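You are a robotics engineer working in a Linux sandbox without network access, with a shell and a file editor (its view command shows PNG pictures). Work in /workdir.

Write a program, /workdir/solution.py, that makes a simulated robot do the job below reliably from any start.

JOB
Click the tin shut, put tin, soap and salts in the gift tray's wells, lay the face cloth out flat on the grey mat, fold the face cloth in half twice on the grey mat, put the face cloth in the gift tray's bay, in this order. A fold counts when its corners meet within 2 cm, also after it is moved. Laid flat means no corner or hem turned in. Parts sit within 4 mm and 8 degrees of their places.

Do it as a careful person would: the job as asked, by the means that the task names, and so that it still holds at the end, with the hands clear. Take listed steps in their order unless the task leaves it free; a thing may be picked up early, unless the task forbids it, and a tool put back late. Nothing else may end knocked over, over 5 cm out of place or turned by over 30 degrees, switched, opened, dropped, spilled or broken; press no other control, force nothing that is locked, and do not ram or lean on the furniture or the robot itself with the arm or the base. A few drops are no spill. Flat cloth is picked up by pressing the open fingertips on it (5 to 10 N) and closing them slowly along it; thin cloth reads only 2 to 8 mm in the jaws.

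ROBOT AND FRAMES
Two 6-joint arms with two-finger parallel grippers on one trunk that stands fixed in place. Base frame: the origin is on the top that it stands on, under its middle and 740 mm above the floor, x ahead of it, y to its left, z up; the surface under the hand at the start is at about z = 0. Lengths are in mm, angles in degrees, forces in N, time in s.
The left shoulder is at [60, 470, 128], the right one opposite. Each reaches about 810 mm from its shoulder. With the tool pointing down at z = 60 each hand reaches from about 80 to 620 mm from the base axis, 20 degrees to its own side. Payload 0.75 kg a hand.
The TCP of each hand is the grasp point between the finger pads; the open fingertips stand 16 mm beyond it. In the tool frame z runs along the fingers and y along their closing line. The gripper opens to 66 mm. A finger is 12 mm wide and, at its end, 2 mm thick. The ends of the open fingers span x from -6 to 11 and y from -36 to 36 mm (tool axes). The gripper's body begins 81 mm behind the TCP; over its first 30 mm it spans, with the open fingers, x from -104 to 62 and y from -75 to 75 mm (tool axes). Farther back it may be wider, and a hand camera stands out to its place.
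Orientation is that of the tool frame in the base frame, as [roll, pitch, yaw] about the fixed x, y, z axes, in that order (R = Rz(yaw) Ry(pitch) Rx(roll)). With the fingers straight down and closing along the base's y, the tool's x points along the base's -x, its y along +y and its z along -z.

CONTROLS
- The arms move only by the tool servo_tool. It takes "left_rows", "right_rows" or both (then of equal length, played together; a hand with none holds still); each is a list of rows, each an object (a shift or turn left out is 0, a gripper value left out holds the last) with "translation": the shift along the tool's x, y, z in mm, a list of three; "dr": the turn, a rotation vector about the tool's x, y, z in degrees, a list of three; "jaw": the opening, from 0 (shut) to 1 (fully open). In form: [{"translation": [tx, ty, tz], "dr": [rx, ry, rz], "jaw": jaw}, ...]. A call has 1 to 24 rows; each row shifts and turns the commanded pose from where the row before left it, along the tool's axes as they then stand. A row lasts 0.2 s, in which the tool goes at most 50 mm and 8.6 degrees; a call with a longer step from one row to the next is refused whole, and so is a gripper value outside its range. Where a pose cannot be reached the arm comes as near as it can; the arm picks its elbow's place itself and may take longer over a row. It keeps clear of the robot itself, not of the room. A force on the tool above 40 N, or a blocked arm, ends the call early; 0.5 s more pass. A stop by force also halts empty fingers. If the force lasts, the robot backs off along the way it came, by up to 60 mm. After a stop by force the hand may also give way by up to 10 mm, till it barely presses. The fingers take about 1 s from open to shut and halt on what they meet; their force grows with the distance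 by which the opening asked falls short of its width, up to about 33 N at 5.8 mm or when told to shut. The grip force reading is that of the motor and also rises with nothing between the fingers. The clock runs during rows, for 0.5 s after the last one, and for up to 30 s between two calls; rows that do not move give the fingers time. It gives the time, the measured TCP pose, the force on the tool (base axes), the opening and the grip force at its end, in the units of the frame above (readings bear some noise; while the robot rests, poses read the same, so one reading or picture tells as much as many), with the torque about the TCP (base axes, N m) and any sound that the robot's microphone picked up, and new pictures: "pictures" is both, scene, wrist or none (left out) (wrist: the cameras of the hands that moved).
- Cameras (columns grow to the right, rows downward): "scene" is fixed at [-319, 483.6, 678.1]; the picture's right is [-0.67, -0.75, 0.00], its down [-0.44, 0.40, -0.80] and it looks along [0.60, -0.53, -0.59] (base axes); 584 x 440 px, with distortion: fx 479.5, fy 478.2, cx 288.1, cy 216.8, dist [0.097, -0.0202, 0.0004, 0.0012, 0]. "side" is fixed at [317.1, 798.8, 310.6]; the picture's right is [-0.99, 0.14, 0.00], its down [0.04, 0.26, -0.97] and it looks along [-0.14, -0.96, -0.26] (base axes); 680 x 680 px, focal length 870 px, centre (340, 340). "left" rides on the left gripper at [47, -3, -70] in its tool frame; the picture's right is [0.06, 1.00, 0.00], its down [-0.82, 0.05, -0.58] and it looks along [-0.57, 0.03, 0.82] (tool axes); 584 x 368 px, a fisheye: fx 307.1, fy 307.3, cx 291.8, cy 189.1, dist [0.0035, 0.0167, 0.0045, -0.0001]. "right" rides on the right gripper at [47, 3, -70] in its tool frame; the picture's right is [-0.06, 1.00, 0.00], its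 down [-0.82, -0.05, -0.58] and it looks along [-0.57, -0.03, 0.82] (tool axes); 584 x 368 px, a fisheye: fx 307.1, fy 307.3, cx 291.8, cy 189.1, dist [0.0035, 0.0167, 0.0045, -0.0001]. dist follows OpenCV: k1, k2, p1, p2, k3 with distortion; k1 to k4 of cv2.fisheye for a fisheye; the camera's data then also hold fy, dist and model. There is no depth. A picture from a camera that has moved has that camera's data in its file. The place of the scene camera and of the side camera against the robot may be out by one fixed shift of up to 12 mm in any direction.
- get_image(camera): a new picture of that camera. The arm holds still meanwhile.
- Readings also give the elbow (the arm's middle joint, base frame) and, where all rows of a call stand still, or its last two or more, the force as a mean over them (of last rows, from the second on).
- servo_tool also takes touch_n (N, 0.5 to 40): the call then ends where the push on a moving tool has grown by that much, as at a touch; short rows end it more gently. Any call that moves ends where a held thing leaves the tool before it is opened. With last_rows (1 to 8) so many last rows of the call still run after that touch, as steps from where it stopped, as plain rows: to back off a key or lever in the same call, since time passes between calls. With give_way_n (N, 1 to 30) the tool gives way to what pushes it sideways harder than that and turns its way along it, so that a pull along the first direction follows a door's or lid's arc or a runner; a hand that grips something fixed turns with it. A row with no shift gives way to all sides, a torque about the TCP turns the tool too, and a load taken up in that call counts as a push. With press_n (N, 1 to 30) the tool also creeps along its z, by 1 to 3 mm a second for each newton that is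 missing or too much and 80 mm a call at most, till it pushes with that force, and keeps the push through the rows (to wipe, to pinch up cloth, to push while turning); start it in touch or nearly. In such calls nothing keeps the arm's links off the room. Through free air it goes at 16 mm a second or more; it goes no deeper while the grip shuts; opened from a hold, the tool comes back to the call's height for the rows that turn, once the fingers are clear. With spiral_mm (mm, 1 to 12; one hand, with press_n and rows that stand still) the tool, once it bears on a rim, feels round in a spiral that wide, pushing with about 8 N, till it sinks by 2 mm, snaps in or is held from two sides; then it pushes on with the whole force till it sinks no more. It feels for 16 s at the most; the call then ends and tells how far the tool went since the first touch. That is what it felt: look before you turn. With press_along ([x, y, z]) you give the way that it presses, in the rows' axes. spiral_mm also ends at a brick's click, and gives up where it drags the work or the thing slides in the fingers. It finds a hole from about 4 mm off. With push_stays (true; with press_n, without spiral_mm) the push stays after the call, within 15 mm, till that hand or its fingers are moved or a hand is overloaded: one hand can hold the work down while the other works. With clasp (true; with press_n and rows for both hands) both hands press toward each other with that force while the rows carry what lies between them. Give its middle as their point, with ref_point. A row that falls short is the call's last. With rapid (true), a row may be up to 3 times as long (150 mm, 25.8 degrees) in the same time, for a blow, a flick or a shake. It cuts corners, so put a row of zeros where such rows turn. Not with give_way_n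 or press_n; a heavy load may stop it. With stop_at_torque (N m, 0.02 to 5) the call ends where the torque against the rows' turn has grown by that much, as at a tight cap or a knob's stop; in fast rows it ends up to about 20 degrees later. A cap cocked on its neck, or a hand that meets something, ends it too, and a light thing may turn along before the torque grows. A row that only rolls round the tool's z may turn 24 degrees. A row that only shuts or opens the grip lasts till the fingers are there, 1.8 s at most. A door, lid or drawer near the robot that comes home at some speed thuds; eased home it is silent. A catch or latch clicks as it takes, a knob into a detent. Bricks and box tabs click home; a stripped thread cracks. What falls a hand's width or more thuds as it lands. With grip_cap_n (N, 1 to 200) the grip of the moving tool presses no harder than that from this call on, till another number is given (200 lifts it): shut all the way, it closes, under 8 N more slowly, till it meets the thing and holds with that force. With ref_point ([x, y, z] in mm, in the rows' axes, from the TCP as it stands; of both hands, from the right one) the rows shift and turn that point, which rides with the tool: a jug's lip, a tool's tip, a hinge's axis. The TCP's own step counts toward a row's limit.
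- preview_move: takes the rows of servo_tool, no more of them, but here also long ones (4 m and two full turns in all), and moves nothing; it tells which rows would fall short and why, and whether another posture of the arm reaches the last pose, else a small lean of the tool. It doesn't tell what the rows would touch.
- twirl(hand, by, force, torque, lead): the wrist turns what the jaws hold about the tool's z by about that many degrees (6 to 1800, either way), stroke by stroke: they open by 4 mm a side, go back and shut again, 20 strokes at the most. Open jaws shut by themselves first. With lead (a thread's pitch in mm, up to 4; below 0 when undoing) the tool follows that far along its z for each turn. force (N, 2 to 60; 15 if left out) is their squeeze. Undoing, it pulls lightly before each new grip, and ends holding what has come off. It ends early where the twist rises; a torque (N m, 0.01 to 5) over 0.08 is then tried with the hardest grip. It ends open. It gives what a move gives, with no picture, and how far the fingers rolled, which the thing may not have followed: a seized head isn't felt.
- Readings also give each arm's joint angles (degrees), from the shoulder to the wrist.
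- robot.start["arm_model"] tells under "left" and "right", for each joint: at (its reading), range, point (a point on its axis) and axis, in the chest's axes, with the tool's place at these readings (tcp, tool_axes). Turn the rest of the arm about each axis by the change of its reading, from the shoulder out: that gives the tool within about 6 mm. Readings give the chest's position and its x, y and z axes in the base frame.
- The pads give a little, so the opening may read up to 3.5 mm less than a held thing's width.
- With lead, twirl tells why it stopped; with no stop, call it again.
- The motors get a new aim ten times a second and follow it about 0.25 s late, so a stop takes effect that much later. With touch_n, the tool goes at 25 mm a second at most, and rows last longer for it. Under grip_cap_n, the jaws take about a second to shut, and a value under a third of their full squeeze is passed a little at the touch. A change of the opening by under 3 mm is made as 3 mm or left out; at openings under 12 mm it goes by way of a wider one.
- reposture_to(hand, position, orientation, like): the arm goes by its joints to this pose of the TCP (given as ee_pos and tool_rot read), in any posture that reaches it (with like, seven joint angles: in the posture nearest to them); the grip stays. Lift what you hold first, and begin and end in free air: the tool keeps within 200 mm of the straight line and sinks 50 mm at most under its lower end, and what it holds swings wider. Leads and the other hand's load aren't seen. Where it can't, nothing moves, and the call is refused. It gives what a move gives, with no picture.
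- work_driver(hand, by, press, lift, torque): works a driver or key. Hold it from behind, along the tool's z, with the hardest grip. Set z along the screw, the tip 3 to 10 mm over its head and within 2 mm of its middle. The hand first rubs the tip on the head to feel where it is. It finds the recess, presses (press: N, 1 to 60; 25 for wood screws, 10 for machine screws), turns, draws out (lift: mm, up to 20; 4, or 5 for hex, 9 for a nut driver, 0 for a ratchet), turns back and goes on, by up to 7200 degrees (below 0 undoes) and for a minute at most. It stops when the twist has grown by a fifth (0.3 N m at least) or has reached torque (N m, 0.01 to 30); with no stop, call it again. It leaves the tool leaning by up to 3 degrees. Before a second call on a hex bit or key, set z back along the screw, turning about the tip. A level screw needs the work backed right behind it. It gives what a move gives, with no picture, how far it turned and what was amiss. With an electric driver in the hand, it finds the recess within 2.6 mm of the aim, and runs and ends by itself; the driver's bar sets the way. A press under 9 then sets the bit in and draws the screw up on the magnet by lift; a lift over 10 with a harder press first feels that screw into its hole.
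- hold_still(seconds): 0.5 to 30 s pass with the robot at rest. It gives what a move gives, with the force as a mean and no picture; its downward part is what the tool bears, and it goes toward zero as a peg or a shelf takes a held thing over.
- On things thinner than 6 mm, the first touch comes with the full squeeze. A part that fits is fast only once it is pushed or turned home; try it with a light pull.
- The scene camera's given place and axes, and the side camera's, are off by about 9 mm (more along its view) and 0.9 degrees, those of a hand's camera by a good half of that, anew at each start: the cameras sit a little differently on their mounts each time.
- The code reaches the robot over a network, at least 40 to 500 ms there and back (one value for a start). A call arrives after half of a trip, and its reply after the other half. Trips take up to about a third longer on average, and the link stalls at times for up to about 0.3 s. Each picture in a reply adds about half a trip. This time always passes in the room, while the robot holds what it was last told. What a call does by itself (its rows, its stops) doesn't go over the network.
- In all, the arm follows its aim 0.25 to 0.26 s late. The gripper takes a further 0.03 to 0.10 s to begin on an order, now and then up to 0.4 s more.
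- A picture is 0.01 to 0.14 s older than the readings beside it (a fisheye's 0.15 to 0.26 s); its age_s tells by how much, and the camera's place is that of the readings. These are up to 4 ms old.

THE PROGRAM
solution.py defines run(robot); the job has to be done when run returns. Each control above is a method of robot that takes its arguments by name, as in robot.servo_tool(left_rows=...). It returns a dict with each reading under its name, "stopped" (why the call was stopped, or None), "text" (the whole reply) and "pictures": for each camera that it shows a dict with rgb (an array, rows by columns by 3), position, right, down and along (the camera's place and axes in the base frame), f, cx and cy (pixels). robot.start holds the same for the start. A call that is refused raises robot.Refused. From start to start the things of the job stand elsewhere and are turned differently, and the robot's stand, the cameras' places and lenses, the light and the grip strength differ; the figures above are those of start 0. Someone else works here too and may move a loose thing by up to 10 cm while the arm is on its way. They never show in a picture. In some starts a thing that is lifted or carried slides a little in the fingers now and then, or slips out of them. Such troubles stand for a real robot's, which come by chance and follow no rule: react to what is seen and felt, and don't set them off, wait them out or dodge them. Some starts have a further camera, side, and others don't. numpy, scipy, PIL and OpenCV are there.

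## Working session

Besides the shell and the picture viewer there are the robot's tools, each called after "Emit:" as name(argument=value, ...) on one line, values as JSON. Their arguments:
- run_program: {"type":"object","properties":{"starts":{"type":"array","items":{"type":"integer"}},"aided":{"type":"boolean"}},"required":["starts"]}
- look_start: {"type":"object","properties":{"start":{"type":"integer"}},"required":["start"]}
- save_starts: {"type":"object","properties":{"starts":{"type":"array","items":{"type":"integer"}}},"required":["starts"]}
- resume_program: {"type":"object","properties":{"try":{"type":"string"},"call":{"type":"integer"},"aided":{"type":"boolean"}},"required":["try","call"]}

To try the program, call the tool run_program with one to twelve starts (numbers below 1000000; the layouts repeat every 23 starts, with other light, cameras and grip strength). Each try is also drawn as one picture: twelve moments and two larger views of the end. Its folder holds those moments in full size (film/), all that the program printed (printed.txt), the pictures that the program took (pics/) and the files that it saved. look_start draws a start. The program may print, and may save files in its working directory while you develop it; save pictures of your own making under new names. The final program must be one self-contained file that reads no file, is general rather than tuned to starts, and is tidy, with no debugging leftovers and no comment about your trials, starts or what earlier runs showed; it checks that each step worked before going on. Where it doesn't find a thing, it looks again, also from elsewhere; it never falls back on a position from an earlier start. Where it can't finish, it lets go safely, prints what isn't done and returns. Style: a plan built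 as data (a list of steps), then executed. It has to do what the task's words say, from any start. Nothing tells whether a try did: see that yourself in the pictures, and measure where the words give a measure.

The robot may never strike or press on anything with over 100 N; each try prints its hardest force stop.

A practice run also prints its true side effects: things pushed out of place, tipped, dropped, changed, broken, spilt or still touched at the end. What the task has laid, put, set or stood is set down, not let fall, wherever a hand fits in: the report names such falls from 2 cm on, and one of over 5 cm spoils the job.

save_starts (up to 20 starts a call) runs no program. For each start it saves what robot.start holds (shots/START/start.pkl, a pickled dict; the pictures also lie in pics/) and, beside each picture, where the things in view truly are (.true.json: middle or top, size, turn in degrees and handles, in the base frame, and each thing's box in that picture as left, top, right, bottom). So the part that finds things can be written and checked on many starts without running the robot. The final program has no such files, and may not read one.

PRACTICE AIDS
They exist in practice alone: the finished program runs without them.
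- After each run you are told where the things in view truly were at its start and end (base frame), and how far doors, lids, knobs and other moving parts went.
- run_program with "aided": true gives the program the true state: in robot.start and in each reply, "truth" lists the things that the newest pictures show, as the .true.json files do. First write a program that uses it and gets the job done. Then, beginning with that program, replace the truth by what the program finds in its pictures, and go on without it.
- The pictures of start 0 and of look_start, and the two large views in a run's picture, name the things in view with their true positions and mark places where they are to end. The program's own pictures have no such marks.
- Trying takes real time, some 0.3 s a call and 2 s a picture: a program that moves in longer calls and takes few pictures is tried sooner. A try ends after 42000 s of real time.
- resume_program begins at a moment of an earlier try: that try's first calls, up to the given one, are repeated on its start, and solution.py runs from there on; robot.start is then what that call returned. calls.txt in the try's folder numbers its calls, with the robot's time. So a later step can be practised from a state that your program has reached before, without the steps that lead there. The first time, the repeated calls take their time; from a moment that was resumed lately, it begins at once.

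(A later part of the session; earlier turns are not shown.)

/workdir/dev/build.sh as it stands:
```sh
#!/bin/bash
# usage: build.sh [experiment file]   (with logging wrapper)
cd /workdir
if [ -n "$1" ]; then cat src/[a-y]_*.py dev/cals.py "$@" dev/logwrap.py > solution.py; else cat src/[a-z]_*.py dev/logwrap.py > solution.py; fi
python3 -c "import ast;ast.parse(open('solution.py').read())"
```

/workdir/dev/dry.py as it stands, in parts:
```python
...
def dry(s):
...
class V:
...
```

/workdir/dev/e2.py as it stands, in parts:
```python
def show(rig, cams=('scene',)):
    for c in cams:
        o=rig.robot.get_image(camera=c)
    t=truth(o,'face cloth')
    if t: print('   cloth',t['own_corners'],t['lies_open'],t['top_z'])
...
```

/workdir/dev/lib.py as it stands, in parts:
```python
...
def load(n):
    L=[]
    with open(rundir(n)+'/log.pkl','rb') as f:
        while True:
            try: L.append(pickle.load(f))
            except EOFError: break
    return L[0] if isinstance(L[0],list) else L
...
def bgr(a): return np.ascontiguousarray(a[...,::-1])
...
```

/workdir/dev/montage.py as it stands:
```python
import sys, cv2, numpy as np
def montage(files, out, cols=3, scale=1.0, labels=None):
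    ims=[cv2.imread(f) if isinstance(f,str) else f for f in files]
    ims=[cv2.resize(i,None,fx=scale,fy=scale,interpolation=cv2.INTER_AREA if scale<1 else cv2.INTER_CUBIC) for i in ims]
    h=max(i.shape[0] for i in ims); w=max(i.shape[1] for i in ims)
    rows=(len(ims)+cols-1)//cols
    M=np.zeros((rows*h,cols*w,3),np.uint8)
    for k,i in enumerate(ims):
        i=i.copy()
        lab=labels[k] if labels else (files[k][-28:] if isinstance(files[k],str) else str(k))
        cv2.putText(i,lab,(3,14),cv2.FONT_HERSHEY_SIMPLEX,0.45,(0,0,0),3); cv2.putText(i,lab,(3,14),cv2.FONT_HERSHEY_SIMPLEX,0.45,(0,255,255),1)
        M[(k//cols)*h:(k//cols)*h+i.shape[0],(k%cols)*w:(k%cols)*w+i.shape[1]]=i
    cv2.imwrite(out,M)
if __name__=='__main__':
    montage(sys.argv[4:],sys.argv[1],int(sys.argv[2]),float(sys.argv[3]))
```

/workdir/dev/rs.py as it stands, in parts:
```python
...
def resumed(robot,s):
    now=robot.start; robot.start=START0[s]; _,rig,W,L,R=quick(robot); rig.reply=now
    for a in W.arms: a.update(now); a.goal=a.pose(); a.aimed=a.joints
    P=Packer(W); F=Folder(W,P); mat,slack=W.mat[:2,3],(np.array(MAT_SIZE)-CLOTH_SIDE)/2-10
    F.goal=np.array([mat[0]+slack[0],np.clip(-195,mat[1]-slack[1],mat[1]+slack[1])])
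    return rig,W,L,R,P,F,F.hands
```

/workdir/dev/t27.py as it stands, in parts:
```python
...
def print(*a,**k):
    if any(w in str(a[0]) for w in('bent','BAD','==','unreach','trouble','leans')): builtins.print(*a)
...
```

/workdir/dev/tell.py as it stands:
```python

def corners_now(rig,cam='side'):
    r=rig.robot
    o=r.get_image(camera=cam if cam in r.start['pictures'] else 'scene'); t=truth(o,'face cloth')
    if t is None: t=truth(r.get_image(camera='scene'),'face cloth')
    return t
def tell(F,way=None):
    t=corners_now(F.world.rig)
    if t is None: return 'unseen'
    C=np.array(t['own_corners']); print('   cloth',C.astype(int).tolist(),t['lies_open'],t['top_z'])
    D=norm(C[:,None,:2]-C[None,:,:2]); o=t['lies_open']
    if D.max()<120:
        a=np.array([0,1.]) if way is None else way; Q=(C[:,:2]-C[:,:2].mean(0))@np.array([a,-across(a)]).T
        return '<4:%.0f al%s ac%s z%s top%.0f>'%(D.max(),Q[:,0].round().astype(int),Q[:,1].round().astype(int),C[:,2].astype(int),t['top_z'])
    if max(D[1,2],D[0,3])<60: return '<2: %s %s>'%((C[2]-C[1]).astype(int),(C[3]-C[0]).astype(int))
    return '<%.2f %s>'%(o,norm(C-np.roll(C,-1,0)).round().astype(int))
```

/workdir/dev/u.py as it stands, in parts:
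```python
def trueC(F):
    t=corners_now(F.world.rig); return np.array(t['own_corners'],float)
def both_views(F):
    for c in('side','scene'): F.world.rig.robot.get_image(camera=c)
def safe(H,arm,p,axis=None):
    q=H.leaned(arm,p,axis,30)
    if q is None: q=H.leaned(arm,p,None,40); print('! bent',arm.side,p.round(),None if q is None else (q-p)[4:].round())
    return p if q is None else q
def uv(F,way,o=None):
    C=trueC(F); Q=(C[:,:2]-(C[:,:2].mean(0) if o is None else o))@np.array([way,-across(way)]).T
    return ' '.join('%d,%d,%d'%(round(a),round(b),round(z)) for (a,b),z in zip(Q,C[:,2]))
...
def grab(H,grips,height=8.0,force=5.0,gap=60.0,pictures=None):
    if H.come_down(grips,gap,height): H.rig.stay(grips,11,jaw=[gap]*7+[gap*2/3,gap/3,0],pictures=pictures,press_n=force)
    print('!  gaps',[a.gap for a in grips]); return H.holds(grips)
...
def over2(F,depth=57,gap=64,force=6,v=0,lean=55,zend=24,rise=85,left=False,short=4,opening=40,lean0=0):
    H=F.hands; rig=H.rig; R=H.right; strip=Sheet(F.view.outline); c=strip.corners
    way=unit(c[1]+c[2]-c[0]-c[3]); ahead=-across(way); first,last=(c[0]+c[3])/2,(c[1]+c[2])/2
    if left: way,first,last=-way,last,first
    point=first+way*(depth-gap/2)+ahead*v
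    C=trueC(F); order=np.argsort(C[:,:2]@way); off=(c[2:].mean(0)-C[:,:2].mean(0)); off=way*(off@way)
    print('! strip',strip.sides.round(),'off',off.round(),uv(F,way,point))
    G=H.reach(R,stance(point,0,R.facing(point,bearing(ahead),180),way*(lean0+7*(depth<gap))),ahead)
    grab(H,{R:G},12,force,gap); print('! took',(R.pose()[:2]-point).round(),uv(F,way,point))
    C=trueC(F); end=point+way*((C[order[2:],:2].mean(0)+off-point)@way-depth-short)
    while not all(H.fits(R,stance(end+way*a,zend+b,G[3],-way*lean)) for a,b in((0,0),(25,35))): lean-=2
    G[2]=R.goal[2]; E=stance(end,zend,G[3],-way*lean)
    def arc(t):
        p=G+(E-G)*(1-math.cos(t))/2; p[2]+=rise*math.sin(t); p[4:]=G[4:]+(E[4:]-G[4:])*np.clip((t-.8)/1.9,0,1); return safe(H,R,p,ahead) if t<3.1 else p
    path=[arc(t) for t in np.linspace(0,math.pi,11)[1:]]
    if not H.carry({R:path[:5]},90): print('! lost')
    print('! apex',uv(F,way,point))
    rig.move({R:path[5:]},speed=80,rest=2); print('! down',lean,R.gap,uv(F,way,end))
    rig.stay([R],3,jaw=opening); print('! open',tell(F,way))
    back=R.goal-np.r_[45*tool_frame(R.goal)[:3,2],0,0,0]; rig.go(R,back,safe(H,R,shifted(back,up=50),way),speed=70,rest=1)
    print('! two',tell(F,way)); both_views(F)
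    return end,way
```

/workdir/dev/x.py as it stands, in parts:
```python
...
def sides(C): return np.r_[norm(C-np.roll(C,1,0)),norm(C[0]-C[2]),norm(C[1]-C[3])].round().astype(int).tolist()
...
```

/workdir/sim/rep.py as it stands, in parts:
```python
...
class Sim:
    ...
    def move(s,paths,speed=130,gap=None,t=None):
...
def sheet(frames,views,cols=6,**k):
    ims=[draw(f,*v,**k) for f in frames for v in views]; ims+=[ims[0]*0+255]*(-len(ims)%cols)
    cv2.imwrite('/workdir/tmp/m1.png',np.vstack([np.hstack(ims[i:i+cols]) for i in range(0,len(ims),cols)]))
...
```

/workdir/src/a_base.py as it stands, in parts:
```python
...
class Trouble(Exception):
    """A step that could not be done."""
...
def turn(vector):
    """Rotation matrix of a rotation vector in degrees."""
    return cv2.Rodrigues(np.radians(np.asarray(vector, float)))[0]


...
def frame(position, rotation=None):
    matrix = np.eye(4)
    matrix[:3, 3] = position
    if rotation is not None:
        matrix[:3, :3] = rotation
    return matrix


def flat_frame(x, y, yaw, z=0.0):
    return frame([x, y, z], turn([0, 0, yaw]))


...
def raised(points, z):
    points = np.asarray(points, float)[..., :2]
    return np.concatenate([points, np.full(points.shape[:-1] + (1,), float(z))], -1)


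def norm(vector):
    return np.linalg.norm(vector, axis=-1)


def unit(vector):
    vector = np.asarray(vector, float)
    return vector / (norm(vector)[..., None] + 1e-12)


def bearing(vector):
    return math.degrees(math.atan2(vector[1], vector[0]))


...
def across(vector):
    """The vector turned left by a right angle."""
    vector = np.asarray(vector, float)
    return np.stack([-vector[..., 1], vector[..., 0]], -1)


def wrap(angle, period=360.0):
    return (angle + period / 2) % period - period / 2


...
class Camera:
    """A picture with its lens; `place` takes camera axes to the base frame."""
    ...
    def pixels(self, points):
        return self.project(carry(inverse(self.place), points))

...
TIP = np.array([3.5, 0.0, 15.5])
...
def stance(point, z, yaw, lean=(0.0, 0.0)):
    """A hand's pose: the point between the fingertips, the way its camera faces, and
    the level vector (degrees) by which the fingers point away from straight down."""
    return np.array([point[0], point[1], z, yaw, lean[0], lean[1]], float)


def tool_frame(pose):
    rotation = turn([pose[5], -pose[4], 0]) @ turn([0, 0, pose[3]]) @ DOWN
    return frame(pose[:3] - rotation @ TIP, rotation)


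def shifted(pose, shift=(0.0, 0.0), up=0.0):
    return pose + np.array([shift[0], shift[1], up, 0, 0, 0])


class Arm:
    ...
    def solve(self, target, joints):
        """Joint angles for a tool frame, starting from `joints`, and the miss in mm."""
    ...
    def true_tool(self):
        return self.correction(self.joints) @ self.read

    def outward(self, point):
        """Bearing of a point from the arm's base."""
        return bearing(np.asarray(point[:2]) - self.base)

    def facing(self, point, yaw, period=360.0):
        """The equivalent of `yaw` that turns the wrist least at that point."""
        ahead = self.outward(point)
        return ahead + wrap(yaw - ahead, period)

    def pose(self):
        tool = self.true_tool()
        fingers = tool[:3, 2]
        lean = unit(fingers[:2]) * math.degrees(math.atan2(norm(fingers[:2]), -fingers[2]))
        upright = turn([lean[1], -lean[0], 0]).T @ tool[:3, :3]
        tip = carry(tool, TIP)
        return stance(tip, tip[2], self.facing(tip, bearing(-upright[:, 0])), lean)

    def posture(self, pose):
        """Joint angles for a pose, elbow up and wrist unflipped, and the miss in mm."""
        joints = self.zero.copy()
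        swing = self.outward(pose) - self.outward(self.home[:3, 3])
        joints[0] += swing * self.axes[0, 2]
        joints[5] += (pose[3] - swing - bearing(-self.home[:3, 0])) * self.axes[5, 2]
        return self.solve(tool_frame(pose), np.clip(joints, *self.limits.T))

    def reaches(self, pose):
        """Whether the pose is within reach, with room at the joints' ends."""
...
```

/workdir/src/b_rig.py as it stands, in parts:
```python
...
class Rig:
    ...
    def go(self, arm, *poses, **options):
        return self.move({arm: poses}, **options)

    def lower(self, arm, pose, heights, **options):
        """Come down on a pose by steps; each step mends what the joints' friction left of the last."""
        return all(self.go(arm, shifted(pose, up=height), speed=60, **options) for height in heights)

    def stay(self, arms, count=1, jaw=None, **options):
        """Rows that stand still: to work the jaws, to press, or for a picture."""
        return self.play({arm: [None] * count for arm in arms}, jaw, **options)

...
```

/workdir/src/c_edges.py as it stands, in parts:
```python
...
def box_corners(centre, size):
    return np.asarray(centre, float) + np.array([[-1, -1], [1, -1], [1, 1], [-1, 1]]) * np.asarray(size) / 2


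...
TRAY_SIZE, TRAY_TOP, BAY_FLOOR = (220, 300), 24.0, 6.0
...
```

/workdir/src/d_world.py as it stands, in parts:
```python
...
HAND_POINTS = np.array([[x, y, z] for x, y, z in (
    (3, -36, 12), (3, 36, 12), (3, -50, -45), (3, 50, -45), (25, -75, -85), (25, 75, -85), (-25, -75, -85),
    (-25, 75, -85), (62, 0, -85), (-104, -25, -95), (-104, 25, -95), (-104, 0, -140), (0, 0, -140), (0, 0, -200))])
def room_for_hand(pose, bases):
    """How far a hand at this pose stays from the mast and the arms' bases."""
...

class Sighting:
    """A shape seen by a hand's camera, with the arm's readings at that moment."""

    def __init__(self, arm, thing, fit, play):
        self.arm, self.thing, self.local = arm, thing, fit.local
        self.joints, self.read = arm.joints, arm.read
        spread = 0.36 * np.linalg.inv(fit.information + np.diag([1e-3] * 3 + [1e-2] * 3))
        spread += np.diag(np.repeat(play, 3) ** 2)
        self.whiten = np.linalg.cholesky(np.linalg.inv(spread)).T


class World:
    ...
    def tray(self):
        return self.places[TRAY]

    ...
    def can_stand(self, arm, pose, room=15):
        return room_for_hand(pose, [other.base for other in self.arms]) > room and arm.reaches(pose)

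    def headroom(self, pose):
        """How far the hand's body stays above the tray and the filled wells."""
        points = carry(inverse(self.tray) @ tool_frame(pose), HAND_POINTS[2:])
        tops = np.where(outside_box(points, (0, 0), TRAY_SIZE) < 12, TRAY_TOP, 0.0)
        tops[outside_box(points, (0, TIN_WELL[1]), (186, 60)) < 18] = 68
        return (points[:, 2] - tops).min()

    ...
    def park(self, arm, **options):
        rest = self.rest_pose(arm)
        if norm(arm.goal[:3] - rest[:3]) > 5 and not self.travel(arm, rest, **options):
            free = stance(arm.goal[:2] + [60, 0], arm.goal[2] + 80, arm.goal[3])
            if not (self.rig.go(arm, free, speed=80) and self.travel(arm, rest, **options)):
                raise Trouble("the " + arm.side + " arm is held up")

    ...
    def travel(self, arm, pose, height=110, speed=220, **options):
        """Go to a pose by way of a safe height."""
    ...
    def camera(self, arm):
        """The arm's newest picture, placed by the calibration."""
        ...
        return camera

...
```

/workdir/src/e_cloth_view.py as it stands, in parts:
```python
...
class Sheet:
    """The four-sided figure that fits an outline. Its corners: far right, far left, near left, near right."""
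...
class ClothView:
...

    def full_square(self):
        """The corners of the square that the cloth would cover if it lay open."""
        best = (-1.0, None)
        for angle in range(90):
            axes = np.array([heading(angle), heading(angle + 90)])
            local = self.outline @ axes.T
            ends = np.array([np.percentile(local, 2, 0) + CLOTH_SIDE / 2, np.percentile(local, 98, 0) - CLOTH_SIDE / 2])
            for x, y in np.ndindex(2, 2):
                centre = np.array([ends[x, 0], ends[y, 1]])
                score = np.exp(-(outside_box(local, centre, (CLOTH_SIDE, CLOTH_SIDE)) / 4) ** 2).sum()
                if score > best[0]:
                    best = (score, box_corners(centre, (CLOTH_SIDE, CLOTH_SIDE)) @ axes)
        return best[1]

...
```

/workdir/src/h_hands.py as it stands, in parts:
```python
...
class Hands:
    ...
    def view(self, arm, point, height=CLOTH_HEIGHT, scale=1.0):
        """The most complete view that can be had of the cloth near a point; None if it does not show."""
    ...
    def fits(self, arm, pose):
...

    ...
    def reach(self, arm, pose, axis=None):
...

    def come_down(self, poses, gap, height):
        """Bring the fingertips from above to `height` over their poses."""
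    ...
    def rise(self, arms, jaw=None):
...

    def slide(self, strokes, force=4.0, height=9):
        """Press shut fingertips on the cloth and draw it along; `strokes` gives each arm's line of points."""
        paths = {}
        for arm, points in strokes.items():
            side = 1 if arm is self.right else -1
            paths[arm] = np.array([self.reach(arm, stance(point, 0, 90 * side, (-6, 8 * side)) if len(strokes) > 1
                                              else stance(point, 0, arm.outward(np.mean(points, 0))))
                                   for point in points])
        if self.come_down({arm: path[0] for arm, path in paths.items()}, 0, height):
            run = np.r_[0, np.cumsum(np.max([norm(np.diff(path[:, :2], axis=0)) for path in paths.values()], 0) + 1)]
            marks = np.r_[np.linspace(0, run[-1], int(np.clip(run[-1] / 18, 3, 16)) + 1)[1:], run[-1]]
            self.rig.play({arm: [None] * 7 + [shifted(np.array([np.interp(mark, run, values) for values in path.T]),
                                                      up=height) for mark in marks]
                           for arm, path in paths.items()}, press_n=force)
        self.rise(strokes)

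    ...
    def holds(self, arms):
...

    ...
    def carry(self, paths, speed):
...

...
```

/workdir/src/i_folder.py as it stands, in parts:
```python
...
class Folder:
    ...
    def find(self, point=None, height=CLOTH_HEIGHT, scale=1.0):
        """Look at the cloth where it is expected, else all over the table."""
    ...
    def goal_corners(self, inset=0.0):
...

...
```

View /workdir/tmp/m1.png

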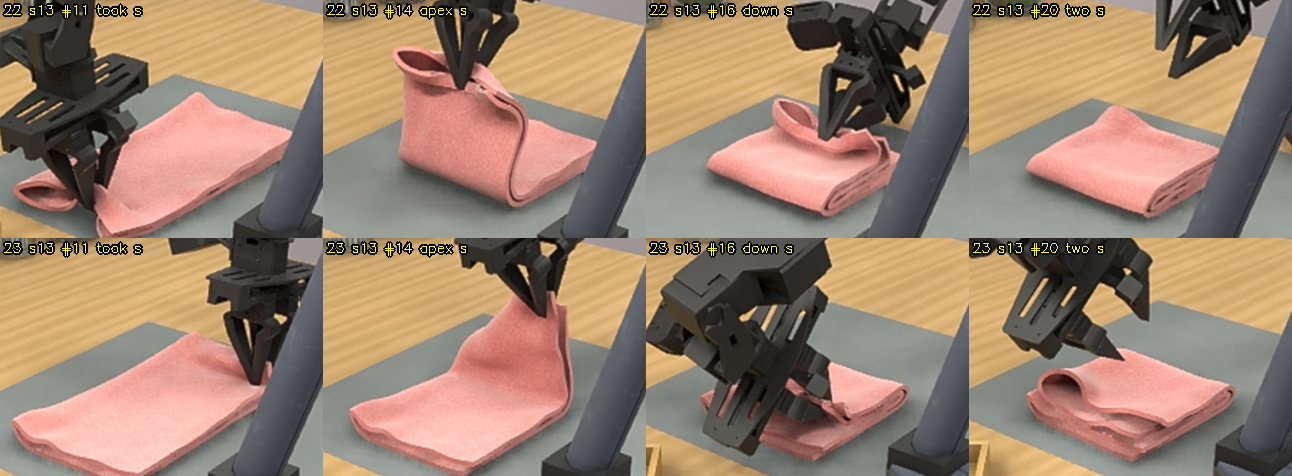

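```bash
cd /workdir
grep -n "sheet" -B5 runs/015_start13/trace.txt | cut -c1-160 | tail -8; cat >> dev/u.py <<'E'
def over1(F,depth=50,gap=60,force=6,inset=45,lean=42,zend=16,rise=85,more=6,skew=9,opening=44):
    H=F.hands; rig=H.rig; L,R=H.left,H.right; sheet=Sheet(F.view.outline); c=sheet.corners; way=sheet.ahead; side=across(way)
    C=trueC(F); order=[int(np.argmin(norm(C[:,:2]-k))) for k in c]; off=(c-C[order,:2]).mean(0); print('! sheet',sheet.sides.round(),(c-C[order,:2]).round().tolist())
    G={};first={}
    for arm,k,o,inw in((L,2,3,-side),(R,3,2,side)):
        first[arm]=c[k]+unit(c[o]-c[k])*inset
        G[arm]=H.reach(arm,stance(first[arm]+way*(depth-gap/2),0,bearing(inw),way*5),inw)
    for arm in(R,L): F.world.travel(arm,H.reach(arm,shifted(G[arm],up=60)),jaw=gap,rest=0)
    rig.move({a:[shifted(G[a],up=40)] for a in G},speed=70,rest=2,pictures='wrist'); print('! hover')
    for up in(16,7): rig.move({a:[shifted(G[a],up=up)] for a in G},speed=70,rest=0)
    rig.stay(G,11,jaw=[gap]*7+[gap*2/3,gap/3,0],press_n=force,pictures='wrist')
    print('! took',L.gap,R.gap,[(a.pose()-G[a])[:3].round() for a in G],uv(F,way,sheet.middle))
    C=trueC(F); far=C[order,:2]+off; E={}
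    for arm,k,o,sg in((L,1,0,1),(R,0,1,-1)):
        p=far[k]+unit(far[o]-far[k])*inset+side*skew+way*(more-depth-sg*skew*(138-inset)/138)
        E[arm]=H.reach(arm,np.r_[p,zend,G[arm][3],-way*lean],side); G[arm][2]=arm.goal[2]
    print('! ends',[E[a].round() for a in E])
    def arc(a,t):
        p=G[a]+(E[a]-G[a])*(1-math.cos(t))/2; p[2]+=rise*math.sin(t); p[4:]=G[a][4:]+(E[a][4:]-G[a][4:])*np.clip((t-.8)/1.9,0,1); return safe(H,a,p,side) if t<3.1 else p
    ts=np.linspace(0,math.pi,11)[1:]
    rig.move({a:[arc(a,t) for t in ts[:5]] for a in G},speed=90,rest=2,pictures='wrist'); print('! apex',uv(F,way,sheet.middle))
    rig.move({a:[arc(a,t) for t in ts[5:]] for a in G},speed=80,rest=2,pictures='wrist'); print('! down',L.gap,R.gap,uv(F,way,sheet.middle))
    rig.stay(G,3,jaw=opening); print('! open',tell(F))
    backs={a:a.goal-np.r_[45*tool_frame(a.goal)[:3,2],0,0,0] for a in G}
    rig.move({a:[b,safe(H,a,shifted(b,up=50),side)] for a,b in backs.items()},speed=70,rest=1); print('! one',uv(F,way,sheet.middle)); both_views(F)
    return sheet.middle+way*50
E
cat > dev/e14.py <<'E'

def run(robot):
    rig,W,L,R,P,F,H=resumed(robot,13); print('! V')
    F.find(F.goal)
    point=over1(F); F.find(point,8.,0.85)
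    point,way=over2(F,depth=50,gap=60,short=-10)
E
python3 - <<'E'
import re
s=open('/workdir/dev/u.py').read()
s=s.replace("    grab(H,{R:G},12,force,gap); print('! took',(R.pose()","    H.world.park(H.left); H.world.travel(R,H.reach(R,shifted(G,up=60)),jaw=gap,rest=0); rig.go(R,shifted(G,up=45),speed=70,rest=2,pictures='wrist'); print('! hover'); rig.lower(R,G,(20,12),rest=0); rig.stay([R],11,jaw=[gap]*7+[gap*2/3,gap/3,0],press_n=force); print('! took',R.gap,(R.pose()")
s=s.replace("R.facing(point,bearing(ahead),180),way*(lean0","R.facing(point,bearing(ahead)),way*(lean0")
s=s.replace("    if not H.carry({R:path[:5]},90): print('! lost')\n    print('! apex',uv(F,way,point))\n    rig.move({R:path[5:]},speed=80,rest=2)","    rig.move({R:path[:5]},speed=90,rest=2,pictures='wrist')\n    print('! apex',uv(F,way,point))\n    rig.move({R:path[5:]},speed=80,rest=2,pictures='wrist')")
open('/workdir/dev/u.py','w').write(s)
E
dev/build.sh dev/rs.py dev/tell.py dev/u.py dev/e14.py
```

```text
372:!  sheet 0.28 [143. 165. 143. 150.] 9.0 True <4:46 al[-27   4  19   4] ac[  5  16   3 -25] z[ 3  3  7 11] top32>
--
392-#276 t699.0 w3200 R [ 482.5 -451.2  394.1] F[ -9.  -2. -11.] g65.4/0 ['right'] 
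393-#277 t701.6 w3204 R [ 482.6 -451.2  394. ] F[0. 1. 2.] g0.0/20 ['right'] 
394-   view [ 459.8 -443.2] area 0.28 open 1.00
395-#278 get_image side
396-   cloth [[471, -383, 3], [481, -352, 3], [467, -338, 7], [441, -355, 11]] 0.29 32.0
397:!  sheet 0.28 [149. 141. 165. 145.] 10.3 True <4:45 al[-26   5  19   2] ac[  6  16   2 -24] z[ 3  3  7 11] top32>
```

```bash
cd /workdir && grep -n -m3 "sheet" -B4 runs/015_start13/trace.txt | cut -c1-130 | tail -12
```

```text
--
39-#29 t77.2 w262 R [ 277.8 -220.6  394. ] F[ 1.  2. -2.] g0.0/19 ['right'] 
40-   view [ 275.5 -239.6] area 0.97 open 1.00
41-#30 get_image side
42-   cloth [[205, -417, 3], [455, -311, 4], [350, -60, 3], [95, -165, 4]] 1.0 7.0
43:!  sheet 0.97 [275. 278. 277. 275.] 3.6 True <1.00 [272 272 276 275]>
--
53-#39 t105.2 w338 R [ 248.2 -176.4  387.1] F[-0. -1. -0.] g0.0/19 ['right'] 
54-   view [ 223.5 -195.1] area 0.98 open 1.00
55-#40 get_image side
56-   cloth [[86, -329, 3], [360, -329, 4], [358, -57, 3], [82, -53, 4]] 0.99 6.0
57:!  sheet 0.98 [275. 274. 280. 280.] 4.9 True <0.99 [274 272 276 276]>
```

Emit:
resume_program(try="015_start13", call=39, aided=true)

```text
start 13: the program crashed; ended at 131 s after 11 calls; force stops 2, the hardest at 48 N; side effects: face cloth is still touched; picture: runs/024_start13/film.png
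truly, at the start (base frame, mm): scrub tin middle [195.0, 181.0, 23.0], turned 40.0 degrees; soap bar middle [330.0, 170.0, 20.0], turned 32.0 degrees; bath salt tube middle [271.0, 246.0, 37.0], turned 40.0 degrees; tin lid middle [258.0, 107.0, 12.0], turned 40.0 degrees; face cloth middle [306.0, -482.0, 23.0], its own corners [[293.0, -555.0, 7.0], [358.0, -481.0, 3.0], [296.0, -343.0, 3.0], [228.0, -554.0, 4.0]], 32% lying open; grey mat top [185.0, -210.0, 0.0], turned 90.0 degrees; gift tray's bay top [267.0, 171.0, 6.0], turned 40.0 degrees; gift tray middle [241.0, 203.0, 12.0], turned 40.0 degrees
truly, at the end (base frame, mm): scrub tin middle [195.0, 181.0, 23.0], turned 40.0 degrees; soap bar middle [330.0, 170.0, 20.0], turned 32.0 degrees; bath salt tube middle [271.0, 246.0, 37.0], turned 40.0 degrees; tin lid middle [258.0, 107.0, 12.0], turned 40.0 degrees; face cloth middle [214.0, -197.0, 4.0], its own corners [[97.0, -324.0, 3.0], [336.0, -340.0, 4.0], [358.0, -65.0, 3.0], [80.0, -55.0, 4.0]], 96% lying open; gift tray's bay top [267.0, 171.0, 6.0], turned 40.0 degrees; gift tray middle [241.0, 203.0, 12.0], turned 40.0 degrees
wall 123 s | ! V / ! sheet [276. 273. 277. 280.] [[5.0, -7.0], [3.0, -2.0], [5.0, 1.0], [-1.0, -0.0]] / ! hover / ! took 0.0 7.7 [array([ 14., -10.,  31.]), array([  5., -13.,   2.])] -124,133,3 115,143,4 130,-132,3 -148,-135,4 / ! unreachable left [ 307.8 -101.7   16.   -91.4  -42.     1. ]
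Traceback (most recent call last):
  File "solution.py", line 1958, in run
    return _run(log)
  File "solution.py", line 1924, in run
    point=over1(F); F.find(point,8.,0.85)
  File "solution.py", line 1909, in over1
    E[arm]=H.reach(arm,np.r_[p,zend,G[arm][3],-way*lean],side); G[arm][2]=arm.goal[2]
           ~~~~~~~^^^^^^^^^^^^^^^^^^^^^^^^^^^^^^^^^^^^^^^^^^^^
  File "solution.py", line 1534, in reach
    raise Trouble("the face cloth is out of the " + arm.side + " hand's reach")
<run_path>.Trouble: the face cloth is out of the left hand's reach
```

```bash
cd /workdir && python3 dev/tags.py 24 13 side took,apex,down,one,took:1,apex:1,down:1,two 4 0.85 190; cp tmp/m1.png tmp/m2.png; python3 dev/tags.py 24 13 left,right hover,took,apex,down 4 0.85 190; cp tmp/m1.png tmp/m3.png; python3 dev/tags.py 24 13 right hover:1,apex:1,down:1 3 1.0 190
```

```text
8
8
3
```

View /workdir/tmp/m2.png

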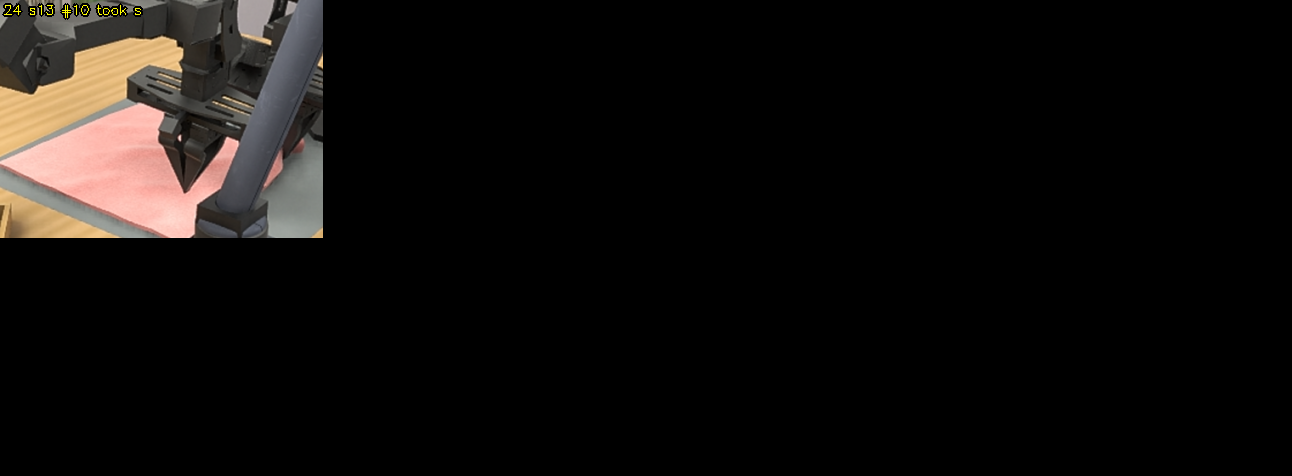

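```bash
cd /workdir && grep "^#" runs/024_start13/trace.txt | cut -c1-330 | tail -7; python3 - <<'E'
exec(open('/workdir/dev/lib.py').read())
st=pickle.load(open('/workdir/shots/13/start.pkl','rb')); print(np.array(st['arm_model']['left']['range']).round().tolist())
L=load(24); ims=[bgr(c['out']['pictures'][k]['rgb']) for c in L[5:] for k in ('left','right') if k in (c['out'].get('pictures') or {})]
montage(ims,'/workdir/tmp/m1.png',2,0.9,['']*len(ims)); print(len(ims))
E
```

```text
#5 t118.0 w25 L [126.3 -90.   97.1] F[-1. 33. 14.] g59.5/0  
#6 t118.9 w30 L [124.4 -92.   89.7] F[-1.  3. -2.] g59.5/0 R [ 106.6 -298.4   58.8] F[ 1.  0. -2.] g59.5/0 ['right', 'left'] stops so far: 1, the hardest at 48 N | stopped in row 2 (right hand): the force on the tool passed its limit at 48 N (the readings are from after the stop) (hand on the other arm); the commanded pose is no
#7 t120.6 w35 L [124.1 -93.7  62.4] F[ 2.  7. 14.] g59.5/0 R [ 105.8 -289.9   28. ] F[ -1. -17.  -6.] g59.5/0  stops so far: 1, the hardest at 48 N
#8 t121.9 w41 L [122.5 -95.9  50.8] F[ 0. -4.  2.] g59.5/0 R [ 104.7 -291.9   16.7] F[0. 1. 4.] g59.4/0  stops so far: 2, the hardest at 48 N | stopped in row 1 (left hand): the force on the tool passed its limit at 44 N (the readings are from after the stop) (hand on the other arm); the commanded pose is now the measured one
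#9 t130.3 w118 L [126.  -99.5  47.3] F[0. 2. 8.] g0.0/21 R [ 110.  -292.2   16.2] F[ 3. -6.  8.] g7.7/13 ['right', 'left'] stops so far: 2, the hardest at 48 N
#10 get_image side
#11 get_image side
[[-175.0, 175.0], [-104.0, 70.0], [0.0, 0.0], [2.0, 178.0], [-175.0, 175.0], [-105.0, 126.0], [-175.0, 175.0]]
4
```

View /workdir/tmp/m1.png

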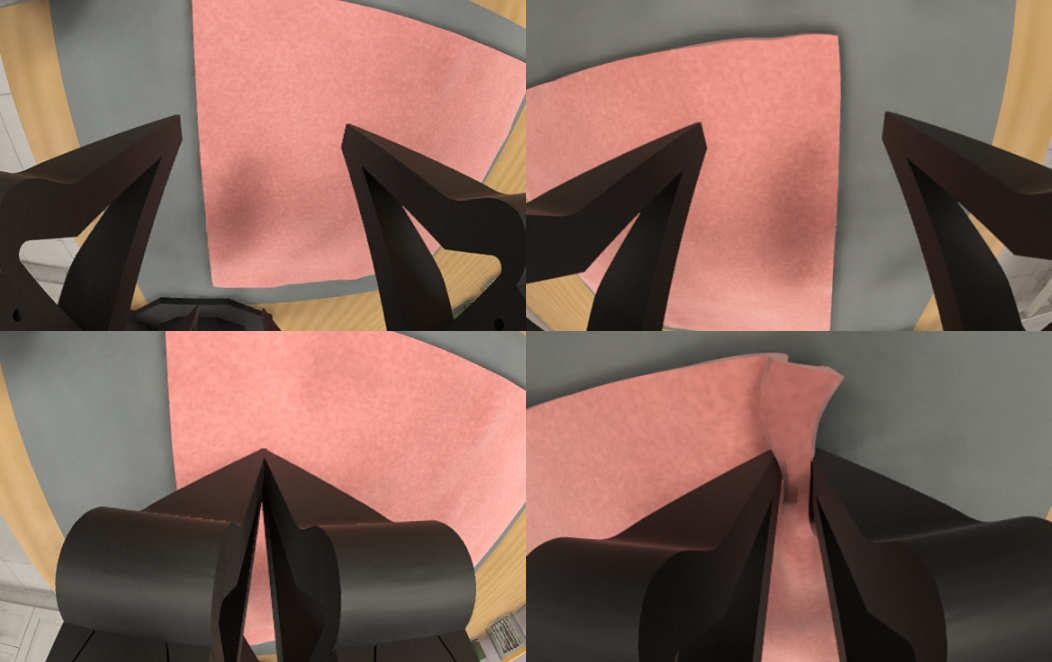

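```bash
cd /workdir
cat > dev/t28.py <<'E'
exec(open('/workdir/dev/lib.py').read())
sys.argv=sys.argv[:1]; exec(open('/workdir/dev/dry.py').read())
for s in range(20):
    st=pickle.load(open(f'/workdir/shots/{s}/start.pkl','rb')); T={}
    for f in glob.glob(f'/workdir/shots/{s}/pics/*.true.json'):
        for t in json.load(open(f))['things']: T[t['name']]=t
    t=T["gift tray's bay"]; tray=flat_frame(*t['top'][:2],t['yaw'])@flat_frame(0,41,0); q=carry(tray,raised(box_corners((0,0),TRAY_SIZE),0)); k=q[:,1].argmin()
    print(s,'mat',T['grey mat']['top'][:2],'tray',tray[:2,3].round(),t['yaw'],'edge',q[k,:2].round(),end=' | ' if s%2==0 else '\n')
F=dry(13); H=F.hands; L,R=H.left,H.right
for arm,ys,sg in((L,(-50,-65,-80,-100),-1),(R,(-200,-300),1)):
  for y in ys:
    for x in(280,305,330):
        print(arm.side,x,y,[max([b for b in range(0,60,2) if H.world.can_stand(arm,stance((x,y),16,90*sg,(-b,sg*a)),20) and H.world.headroom(stance((x,y),16,90*sg,(-b,sg*a)))>6],default=-1) for a in(0,8,16,24,32)],end='   ')
    print()
E
python3 dev/t28.py
```

```text
0 mat [185.0, -160.0] tray [278. 175.] 147.0 edge [288. -11.] | 1 mat [185.0, -110.0] tray [256. 136.] 88.0 edge [402.  21.]
2 mat [185.0, -110.0] tray [286. 260.] 31.0 edge [269.  75.] | 3 mat [185.0, -210.0] tray [250. 194.] -96.0 edge [387.  69.]
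4 mat [185.0, -210.0] tray [196. 212.] -86.0 edge [54. 92.] | 5 mat [185.0, -60.0] tray [287. 222.] 105.0 edge [171.  77.]
6 mat [185.0, -110.0] tray [235. 189.] -172.0 edge [147.  26.] | 7 mat [185.0, -210.0] tray [254. 185.] -175.0 edge [157.  26.]
8 mat [185.0, -160.0] tray [259.  59.] 41.0 edge [ 274. -126.] | 9 mat [185.0, -210.0] tray [254. 218.] -136.0 edge [280.  33.]
10 mat [185.0, -110.0] tray [269. 207.] -8.0 edge [357.  43.] | 11 mat [185.0, -210.0] tray [263. 170.] -39.0 edge [254. -16.]
12 mat [185.0, -210.0] tray [223. 212.] -75.0 edge [106.  67.] | 13 mat [185.0, -210.0] tray [241. 202.] 40.0 edge [253.  17.]
14 mat [185.0, -110.0] tray [313. 201.] 146.0 edge [320.  15.] | 15 mat [185.0, -110.0] tray [269.  79.] 45.0 edge [ 297. -105.]
16 mat [185.0, -110.0] tray [259. 220.] -102.0 edge [383.  82.] | 17 mat [185.0, -210.0] tray [281.  78.] 135.0 edge [ 253. -106.]
18 mat [185.0, -160.0] tray [310. 191.] 91.0 edge [162.  79.] | 19 mat [135.0, -160.0] tray [138. 231.] 111.0 edge [37. 75.]
left 280 -50 [10, 26, 40, 50, 48]   left 305 -50 [4, 18, 32, 42, 48]   left 330 -50 [-1, 12, 24, 36, 44]   
left 280 -65 [2, 18, 34, 44, 48]   left 305 -65 [-1, 12, 26, 38, 46]   left 330 -65 [-1, 4, 18, 30, 38]   
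left 280 -80 [-1, 10, 26, 40, 48]   left 305 -80 [-1, 4, 18, 32, 42]   left 330 -80 [-1, -1, 12, 24, 34]   
left 280 -100 [-1, -1, 16, 30, 42]   left 305 -100 [-1, -1, 8, 24, 34]   left 330 -100 [-1, -1, 2, 16, 28]   
right 280 -200 [56, 56, 54, 50, 48]   right 305 -200 [56, 56, 54, 50, 48]   right 330 -200 [56, 56, 54, 50, 48]   
right 280 -300 [56, 56, 54, 50, 48]   right 305 -300 [56, 56, 54, 50, 48]   right 330 -300 [56, 56, 54, 50, 48]   
```

```bash
cd /workdir && python3 - <<'E'
import re
p='src/a_base.py'; s=open(p).read()
s=s.replace('''def shifted(pose,''','''def stance_of(tool, near):
    """The pose of a tool frame, with the equivalent of its yaw that is nearest to `near`."""
    fingers = tool[:3, 2]
    lean = unit(fingers[:2]) * math.degrees(math.atan2(norm(fingers[:2]), -fingers[2]))
    upright = turn([lean[1], -lean[0], 0]).T @ tool[:3, :3]
    tip = carry(tool, TIP)
    return stance(tip, tip[2], near + wrap(bearing(-upright[:, 0]) - near), lean)


def swung(pose, lean):
    """The pose with the fingers swung about their tips by a further lean."""
    rotation = turn([lean[1], -lean[0], 0]) @ tool_frame(pose)[:3, :3]
    return stance_of(frame(pose[:3] - rotation @ TIP, rotation), pose[3])


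def shifted(pose,''',1)
a=s.index('    def pose(self):'); b=s.index('    def posture(self')
s=s[:a]+'''    def pose(self):
        tool = self.true_tool()
        return stance_of(tool, self.outward(carry(tool, TIP)))

'''+s[b:]
open(p,'w').write(s)

p='src/d_world.py'; s=open(p).read()
s=s.replace('''class Sighting:''','''def room_between(first, second):
    """How far two hands at these poses stay from each other."""
    way = unit(first[:2] - second[:2])
    near, far = (carry(tool_frame(pose), HAND_POINTS)[:, :2] @ way for pose in (second, first))
    return far.min() - near.max()


class Sighting:''',1)
open(p,'w').write(s)

p='src/e_cloth_view.py'; s=open(p).read()
s=s.replace('''    def full_square(self):''','''    def edge_offset(self, start, end, outward, reach):
        """How far outward of the line from start to end the cloth's edge lies; None if it does not show."""
        if not len(self.outline):
            return None
        share = (self.outline - start) @ (end - start) / norm(end - start) ** 2
        normal = across(unit(end - start))
        offsets = (self.outline - start) @ normal * np.sign(normal @ outward)
        facing = -across(unit(np.roll(self.outline, -2, 0) - np.roll(self.outline, 2, 0))) @ outward
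        offsets = offsets[self.open & (share > 0) & (share < 1) & (np.abs(offsets) < reach) & (facing > 0.9)]
        return float(np.median(offsets)) if len(offsets) > 6 else None

    def corner_near(self, corner, legs, reach=22.0):
        """The corner expected at that point, from its two edges that run along `legs`, and whether the first showed."""
        for span in (reach, 7.0):
            offsets = [self.edge_offset(corner + unit(leg) * 4, corner + leg, -unit(other), span)
                       for leg, other in (legs, legs[::-1])]
            corner = corner - sum(unit(other) * (offset or 0.0) for offset, other in zip(offsets, legs[::-1]))
        print("   corner", offsets)  # DEBUG
        return corner, offsets[0] is not None

    def full_square(self):''',1)
open(p,'w').write(s)

p='src/h_hands.py'; s=open(p).read()
a=s.index('        paths = {}\n        for arm, points in strokes.items():'); b=s.index('        if self.come_down({arm: path[0]')
s=s[:a]+'''        for apart in (8, 16, 24, 32):
            paths = {}
            for arm, points in strokes.items():
                side = 1 if arm is self.right else -1
                poses = [stance(point, 0, 90 * side, (-6, apart * side)) if len(strokes) > 1
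                         else stance(point, 0, arm.outward(np.mean(points, 0))) for point in points]
                paths[arm] = np.array([self.reach(arm, pose) for pose in poses])
            if len(paths) == 1 or min(room_between(*poses) for poses in zip(*paths.values())) > 15:
                break
        else:
            raise Trouble("the hands have no room side by side")
'''+s[b:]
open(p,'w').write(s)
E
cat > dev/v.py <<'E'

class Hem:
    """One hand's part in a fold: it takes the hem `inset` from `corner` and lays that corner `bias` off `goal`."""

    def __init__(self, arm, corner, goal, neighbours, inset, bias):
        self.arm, self.corner, self.goal, self.inset, self.bias = arm, corner, goal, inset, bias
        self.along, self.goal_along = (unit(other - own) for other, own in zip(neighbours, (corner, goal)))
        self.way = unit(goal - corner)
        self.tilt = self.lean = 0.0

    def grip(self):
        point = self.corner + self.along * self.inset + self.way * (Hem.DEPTH - Hem.GAP / 2)
        yaw = self.arm.facing(point, bearing(self.along), Hem.period)
        return swung(stance(point, 0, yaw, self.along * self.tilt), self.way * 5)

    def end(self, grip, height):
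        """Where the fingertips are to let go if they took the hem at `grip`."""
        inset, depth = np.linalg.solve(np.array([self.along, self.way]).T, grip[:2] - self.corner)
        point = self.goal + self.bias + self.goal_along * inset - self.way * (depth + Hem.GAP / 2)
        yaw = grip[3] + wrap(bearing(self.goal_along) - bearing(self.along))
        return stance(point, height, yaw, self.goal_along * self.tilt)

    def arc(self, grip, height, shares):
        start, end = stance(grip, grip[2], grip[3], self.along * self.tilt), self.end(grip, height)
        return [swung(shifted(start + (end - start) * (1 - math.cos(angle)) / 2, up=Hem.RISE * math.sin(angle)),
                      -self.way * self.lean * np.clip((angle - 1.6) / 1.2, 0, 1))
                for angle in np.multiply(shares, math.pi)]
Hem.DEPTH,Hem.GAP,Hem.RISE,Hem.LEAN,Hem.period,Hem.OPEN,Hem.SWEEP=46,60.,85,12,360,44,((22,8),(45,40))

def turn_over(F,hems,thick,more,force=6):
    H=F.hands; rig=H.rig; W=F.world; arms=[h.arm for h in hems]; zend=2*thick+3; way=hems[0].way; O=np.mean([h.goal for h in hems],0)
    for h in hems:
        h.goal=h.goal-h.way*20; h.bias=h.bias+h.way*more
        tilts=range(8,37,4) if len(hems)>1 else range(-32,33,4)
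        for h.tilt,h.lean in sorted(((t,l) for t in tilts for l in range(0,Hem.LEAN+1,4)),key=lambda c:abs(c[0])-.8*c[1]):
            g=h.grip()
            if all(H.fits(h.arm,p) for p in [shifted(h.arc(g,zend,[1])[0],h.way*22,8),g,shifted(g,up=60)]+h.arc(g,zend,(.3,.5,.7))): break
        else: raise Trouble('reach')
    print('! plan',[(h.tilt,h.lean) for h in hems],room_between(*[h.grip() for h in hems]).round() if len(hems)>1 else '')
    if len(hems)==1: W.park(H.left)
    for h in hems[::-1]: W.travel(h.arm,shifted(h.grip(),up=60),jaw=Hem.GAP,rest=0)
    rig.move({h.arm:[shifted(h.grip(),up=45)] for h in hems},speed=70,rest=2,pictures='wrist')
    for h in hems:
        c,seen=ClothView(W.camera(h.arm),thick/2).corner_near(h.corner,(h.along*max(h.inset+25,60),h.way*50)); print('! hover',seen,(c-h.corner).round(1)); h.corner=c
    for up in(thick+12,thick+3): rig.move({h.arm:[shifted(h.grip(),up=up)] for h in hems},speed=70,rest=0)
    rig.stay(arms,11,jaw=[Hem.GAP]*7+[Hem.GAP*2/3,Hem.GAP/3,0],press_n=force)
    G={h:np.r_[h.arm.pose()[:3],h.grip()[3:]] for h in hems}
    print('! took',[a.gap for a in arms],[(G[h]-h.grip())[:3].round() for h in hems],uv(F,way,O))
    if not H.holds(arms): H.rise(arms,jaw=60); raise Trouble('no grip')
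    rig.move({h.arm:h.arc(G[h],zend,np.arange(1,6)/10) for h in hems},speed=90,rest=2,pictures='wrist')
    for h in hems:
        c,seen=ClothView(W.camera(h.arm),thick/2).corner_near(h.goal,(h.goal_along*max(h.inset,50),-h.way*50)); print('! goal',seen,(c-h.goal).round(1)); h.goal=c
    print('! apex',uv(F,way,O))
    rig.move({h.arm:h.arc(G[h],zend,np.arange(6,11)/10) for h in hems},speed=80,rest=2,pictures='wrist')
    print('! down',[a.gap for a in arms],[(a.pose()-a.goal)[:3].round() for a in arms],uv(F,way,O))
    rig.stay(arms,3,jaw=Hem.OPEN); print('! open',uv(F,way,O))
    rig.move({h.arm:[safe(H,h.arm,shifted(h.arm.goal,h.way*a,b)) for a,b in Hem.SWEEP+((45,90),)] for h in hems},speed=70,rest=1)
    print('! done',uv(F,way,O),tell(F,way))
def fold1(F,skew=9,m=3,inset=25,more=8):
    H=F.hands; sheet=Sheet(F.view.outline); c=sheet.corners; way=sheet.ahead; side=across(way)
    turn_over(F,[Hem(H.left,c[2],c[1],c[[3,0]],inset,side*skew+way*(m-skew)),Hem(H.right,c[3],c[0],c[[2,1]],inset,side*skew+way*(m+skew))],6,more)
    return sheet.middle+way*50
def fold2(F,inset=60,more=8,dv=0):
    H=F.hands; strip=Sheet(F.view.outline); c=strip.corners; print('! strip',strip.sides.round(),'%.1f'%strip.misfit)
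    Hem.period=180; turn_over(F,[Hem(H.right,c[0],c[1],c[[3,2]],inset,strip.ahead*dv)],12,more); Hem.period=360
    return strip.middle+across(strip.ahead)*50
E
cat > dev/e14.py <<'E'

def run(robot):
    rig,W,L,R,P,F,H=resumed(robot,13); print('! V')
    F.find(F.goal)
    point=fold1(F); F.find(point,8.,0.85); fold2(F,more=3)
E
cat > dev/t29.py <<'E'
exec(open('/workdir/dev/dry.py').read())
uv=tell=lambda *a:''; both_views=lambda F:None
import builtins
def print(*a,**k):
    if any(w in str(a[0]) for w in('bent','BAD','==','unreach','trouble','plan')): builtins.print(*a,end=' ')
class ClothView:
    def __init__(s,*a): pass
    def corner_near(s,c,*a): return c,True
for s in (13,0,1,5,7,8,15,17,19):
    builtins.print(); print('==',s); F=dry(s); F.world.camera=lambda a:None; F.view=V(F.goal,(277,277))
    try:
        p=fold1(F); F.view=V(p,(140,280)); fold2(F)
    except Trouble as e: print('trouble',e)
E
python3 dev/t29.py dev/u.py dev/v.py; dev/build.sh dev/rs.py dev/tell.py dev/u.py dev/v.py dev/e14.py
```

```text
== 13 trouble reach 
== 0 trouble reach 
== 1 trouble reach 
== 5 ! plan [(28, 12), (8, 12)] 93.0 ! plan [(0, 12)]  
== 7 trouble reach 
== 8 trouble reach 
== 15 trouble reach 
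== 17 trouble reach 
== 19 trouble reach 
```

```bash
cd /workdir && cat > tmp/q.py <<'E'
exec(open('/workdir/dev/dry.py').read())
F=dry(13); H=F.hands; W=F.world; c=F.goal_corners(1.5); print(c)
for arm,k,g,n in((H.left,2,1,[3,0]),(H.right,3,0,[2,1])):
  h=Hem(arm,c[k],c[g]-[20,0],c[n],25,np.array([5,9.]))
  for h.tilt in (8,16,24,32):
    h.lean=0; g=h.grip(); ps=[g,shifted(g,up=60)]+h.arc(g,15,(.3,.5,.7,1))
    print(arm.side,h.tilt,[(int(room_for_hand(p,[a.base for a in W.arms])),int(arm.reaches(p)),int(W.headroom(p))) for p in ps],g.round(),ps[-1].round())
E
python3 tmp/q.py dev/u.py dev/v.py
```

```text
[[ 363.5 -333.5]
 [ 363.5  -56.5]
 [  86.5  -56.5]
 [  86.5 -333.5]]
left 8 [(1, 1, 55), (36, 1, 115), (80, 1, 131), (140, 1, 152), (190, 1, 140), (212, 1, 74)] [102. -81.   0. -90.   5.  -8.] [304. -72.  15. -86.   1.  -8.]
left 16 [(-10, 1, 53), (26, 1, 113), (73, 1, 129), (135, 1, 150), (189, 1, 137), (210, 1, 73)] [102. -81.   0. -91.   5. -16.] [304. -72.  15. -87.   1. -16.]
left 24 [(-20, 1, 50), (17, 1, 110), (67, 1, 126), (131, 1, 147), (185, 1, 124), (206, 1, 70)] [102. -81.   0. -91.   5. -24.] [304. -72.  15. -87.   2. -24.]
left 32 [(-26, 1, 47), (11, 1, 107), (63, 1, 122), (127, 1, 143), (181, 1, 110), (177, 1, 65)] [102. -81.   0. -91.   4. -32.] [304. -72.  15. -87.   2. -32.]
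right 8 [(5, 1, 55), (5, 1, 115), (33, 1, 131), (59, 1, 152), (96, 1, 140), (128, 1, 74)] [ 102. -309.    0.   90.    5.    8.] [ 304. -300.   15.   86.    1.    8.]
right 16 [(-4, 1, 53), (-4, 1, 113), (25, 1, 129), (46, 1, 150), (86, 1, 138), (118, 1, 73)] [ 102. -309.    0.   91.    5.   16.] [ 304. -300.   15.   87.    1.   16.]
right 24 [(-13, 1, 50), (-13, 1, 110), (13, 1, 126), (35, 1, 147), (77, 1, 135), (111, 1, 70)] [ 102. -309.    0.   91.    5.   24.] [ 304. -300.   15.   87.    2.   24.]
right 32 [(-33, 0, 47), (-33, 1, 107), (1, 1, 122), (26, 1, 143), (69, 1, 131), (104, 1, 65)] [ 102. -309.    0.   91.    4.   32.] [ 304. -300.   15.   87.    2.   32.]
```

```bash
cd /workdir && cat > tmp/q.py <<'E'
exec(open('/workdir/dev/lib.py').read())
ims=[]
for s,cam,c0,half in((13,'side',(0,0,70),130),(13,'scene',(0,0,70),130),(8,'scene',(0,0,70),130),(13,'scene',(60,-470,70),170),(12,'scene',(60,-470,70),170),(0,'scene',(60,470,70),170)):
    st=pickle.load(open(f'/workdir/shots/{s}/start.pkl','rb')); C=Camera(st['pictures'][cam]); p=np.array(c0,float)
    u,v=C.pixels(p); r=C.focal[0]*half/norm(p-C.place[:3,3]); M=np.array([[210/r,0,210-u*210/r],[0,210/r,210-v*210/r]])
    im=cv2.warpAffine(bgr(C.rgb),M,(420,420),flags=cv2.INTER_CUBIC)
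    for z in(0,50,100,150):
        rad=(30 if c0[1]==0 else 60); cx=c0[0]
        q=C.pixels(np.array([[cx+rad*math.cos(a),c0[1]+rad*math.sin(a),z] for a in np.linspace(0,6.28,40)]))@M[:,:2].T+M[:,2]
        cv2.polylines(im,[q.astype(np.int32)],True,(0,255,0),1)
    ims.append(im)
montage(ims,'/workdir/tmp/m1.png',3,1.0,['']*6)
E
python3 tmp/q.py
```

```text
(no output)
```

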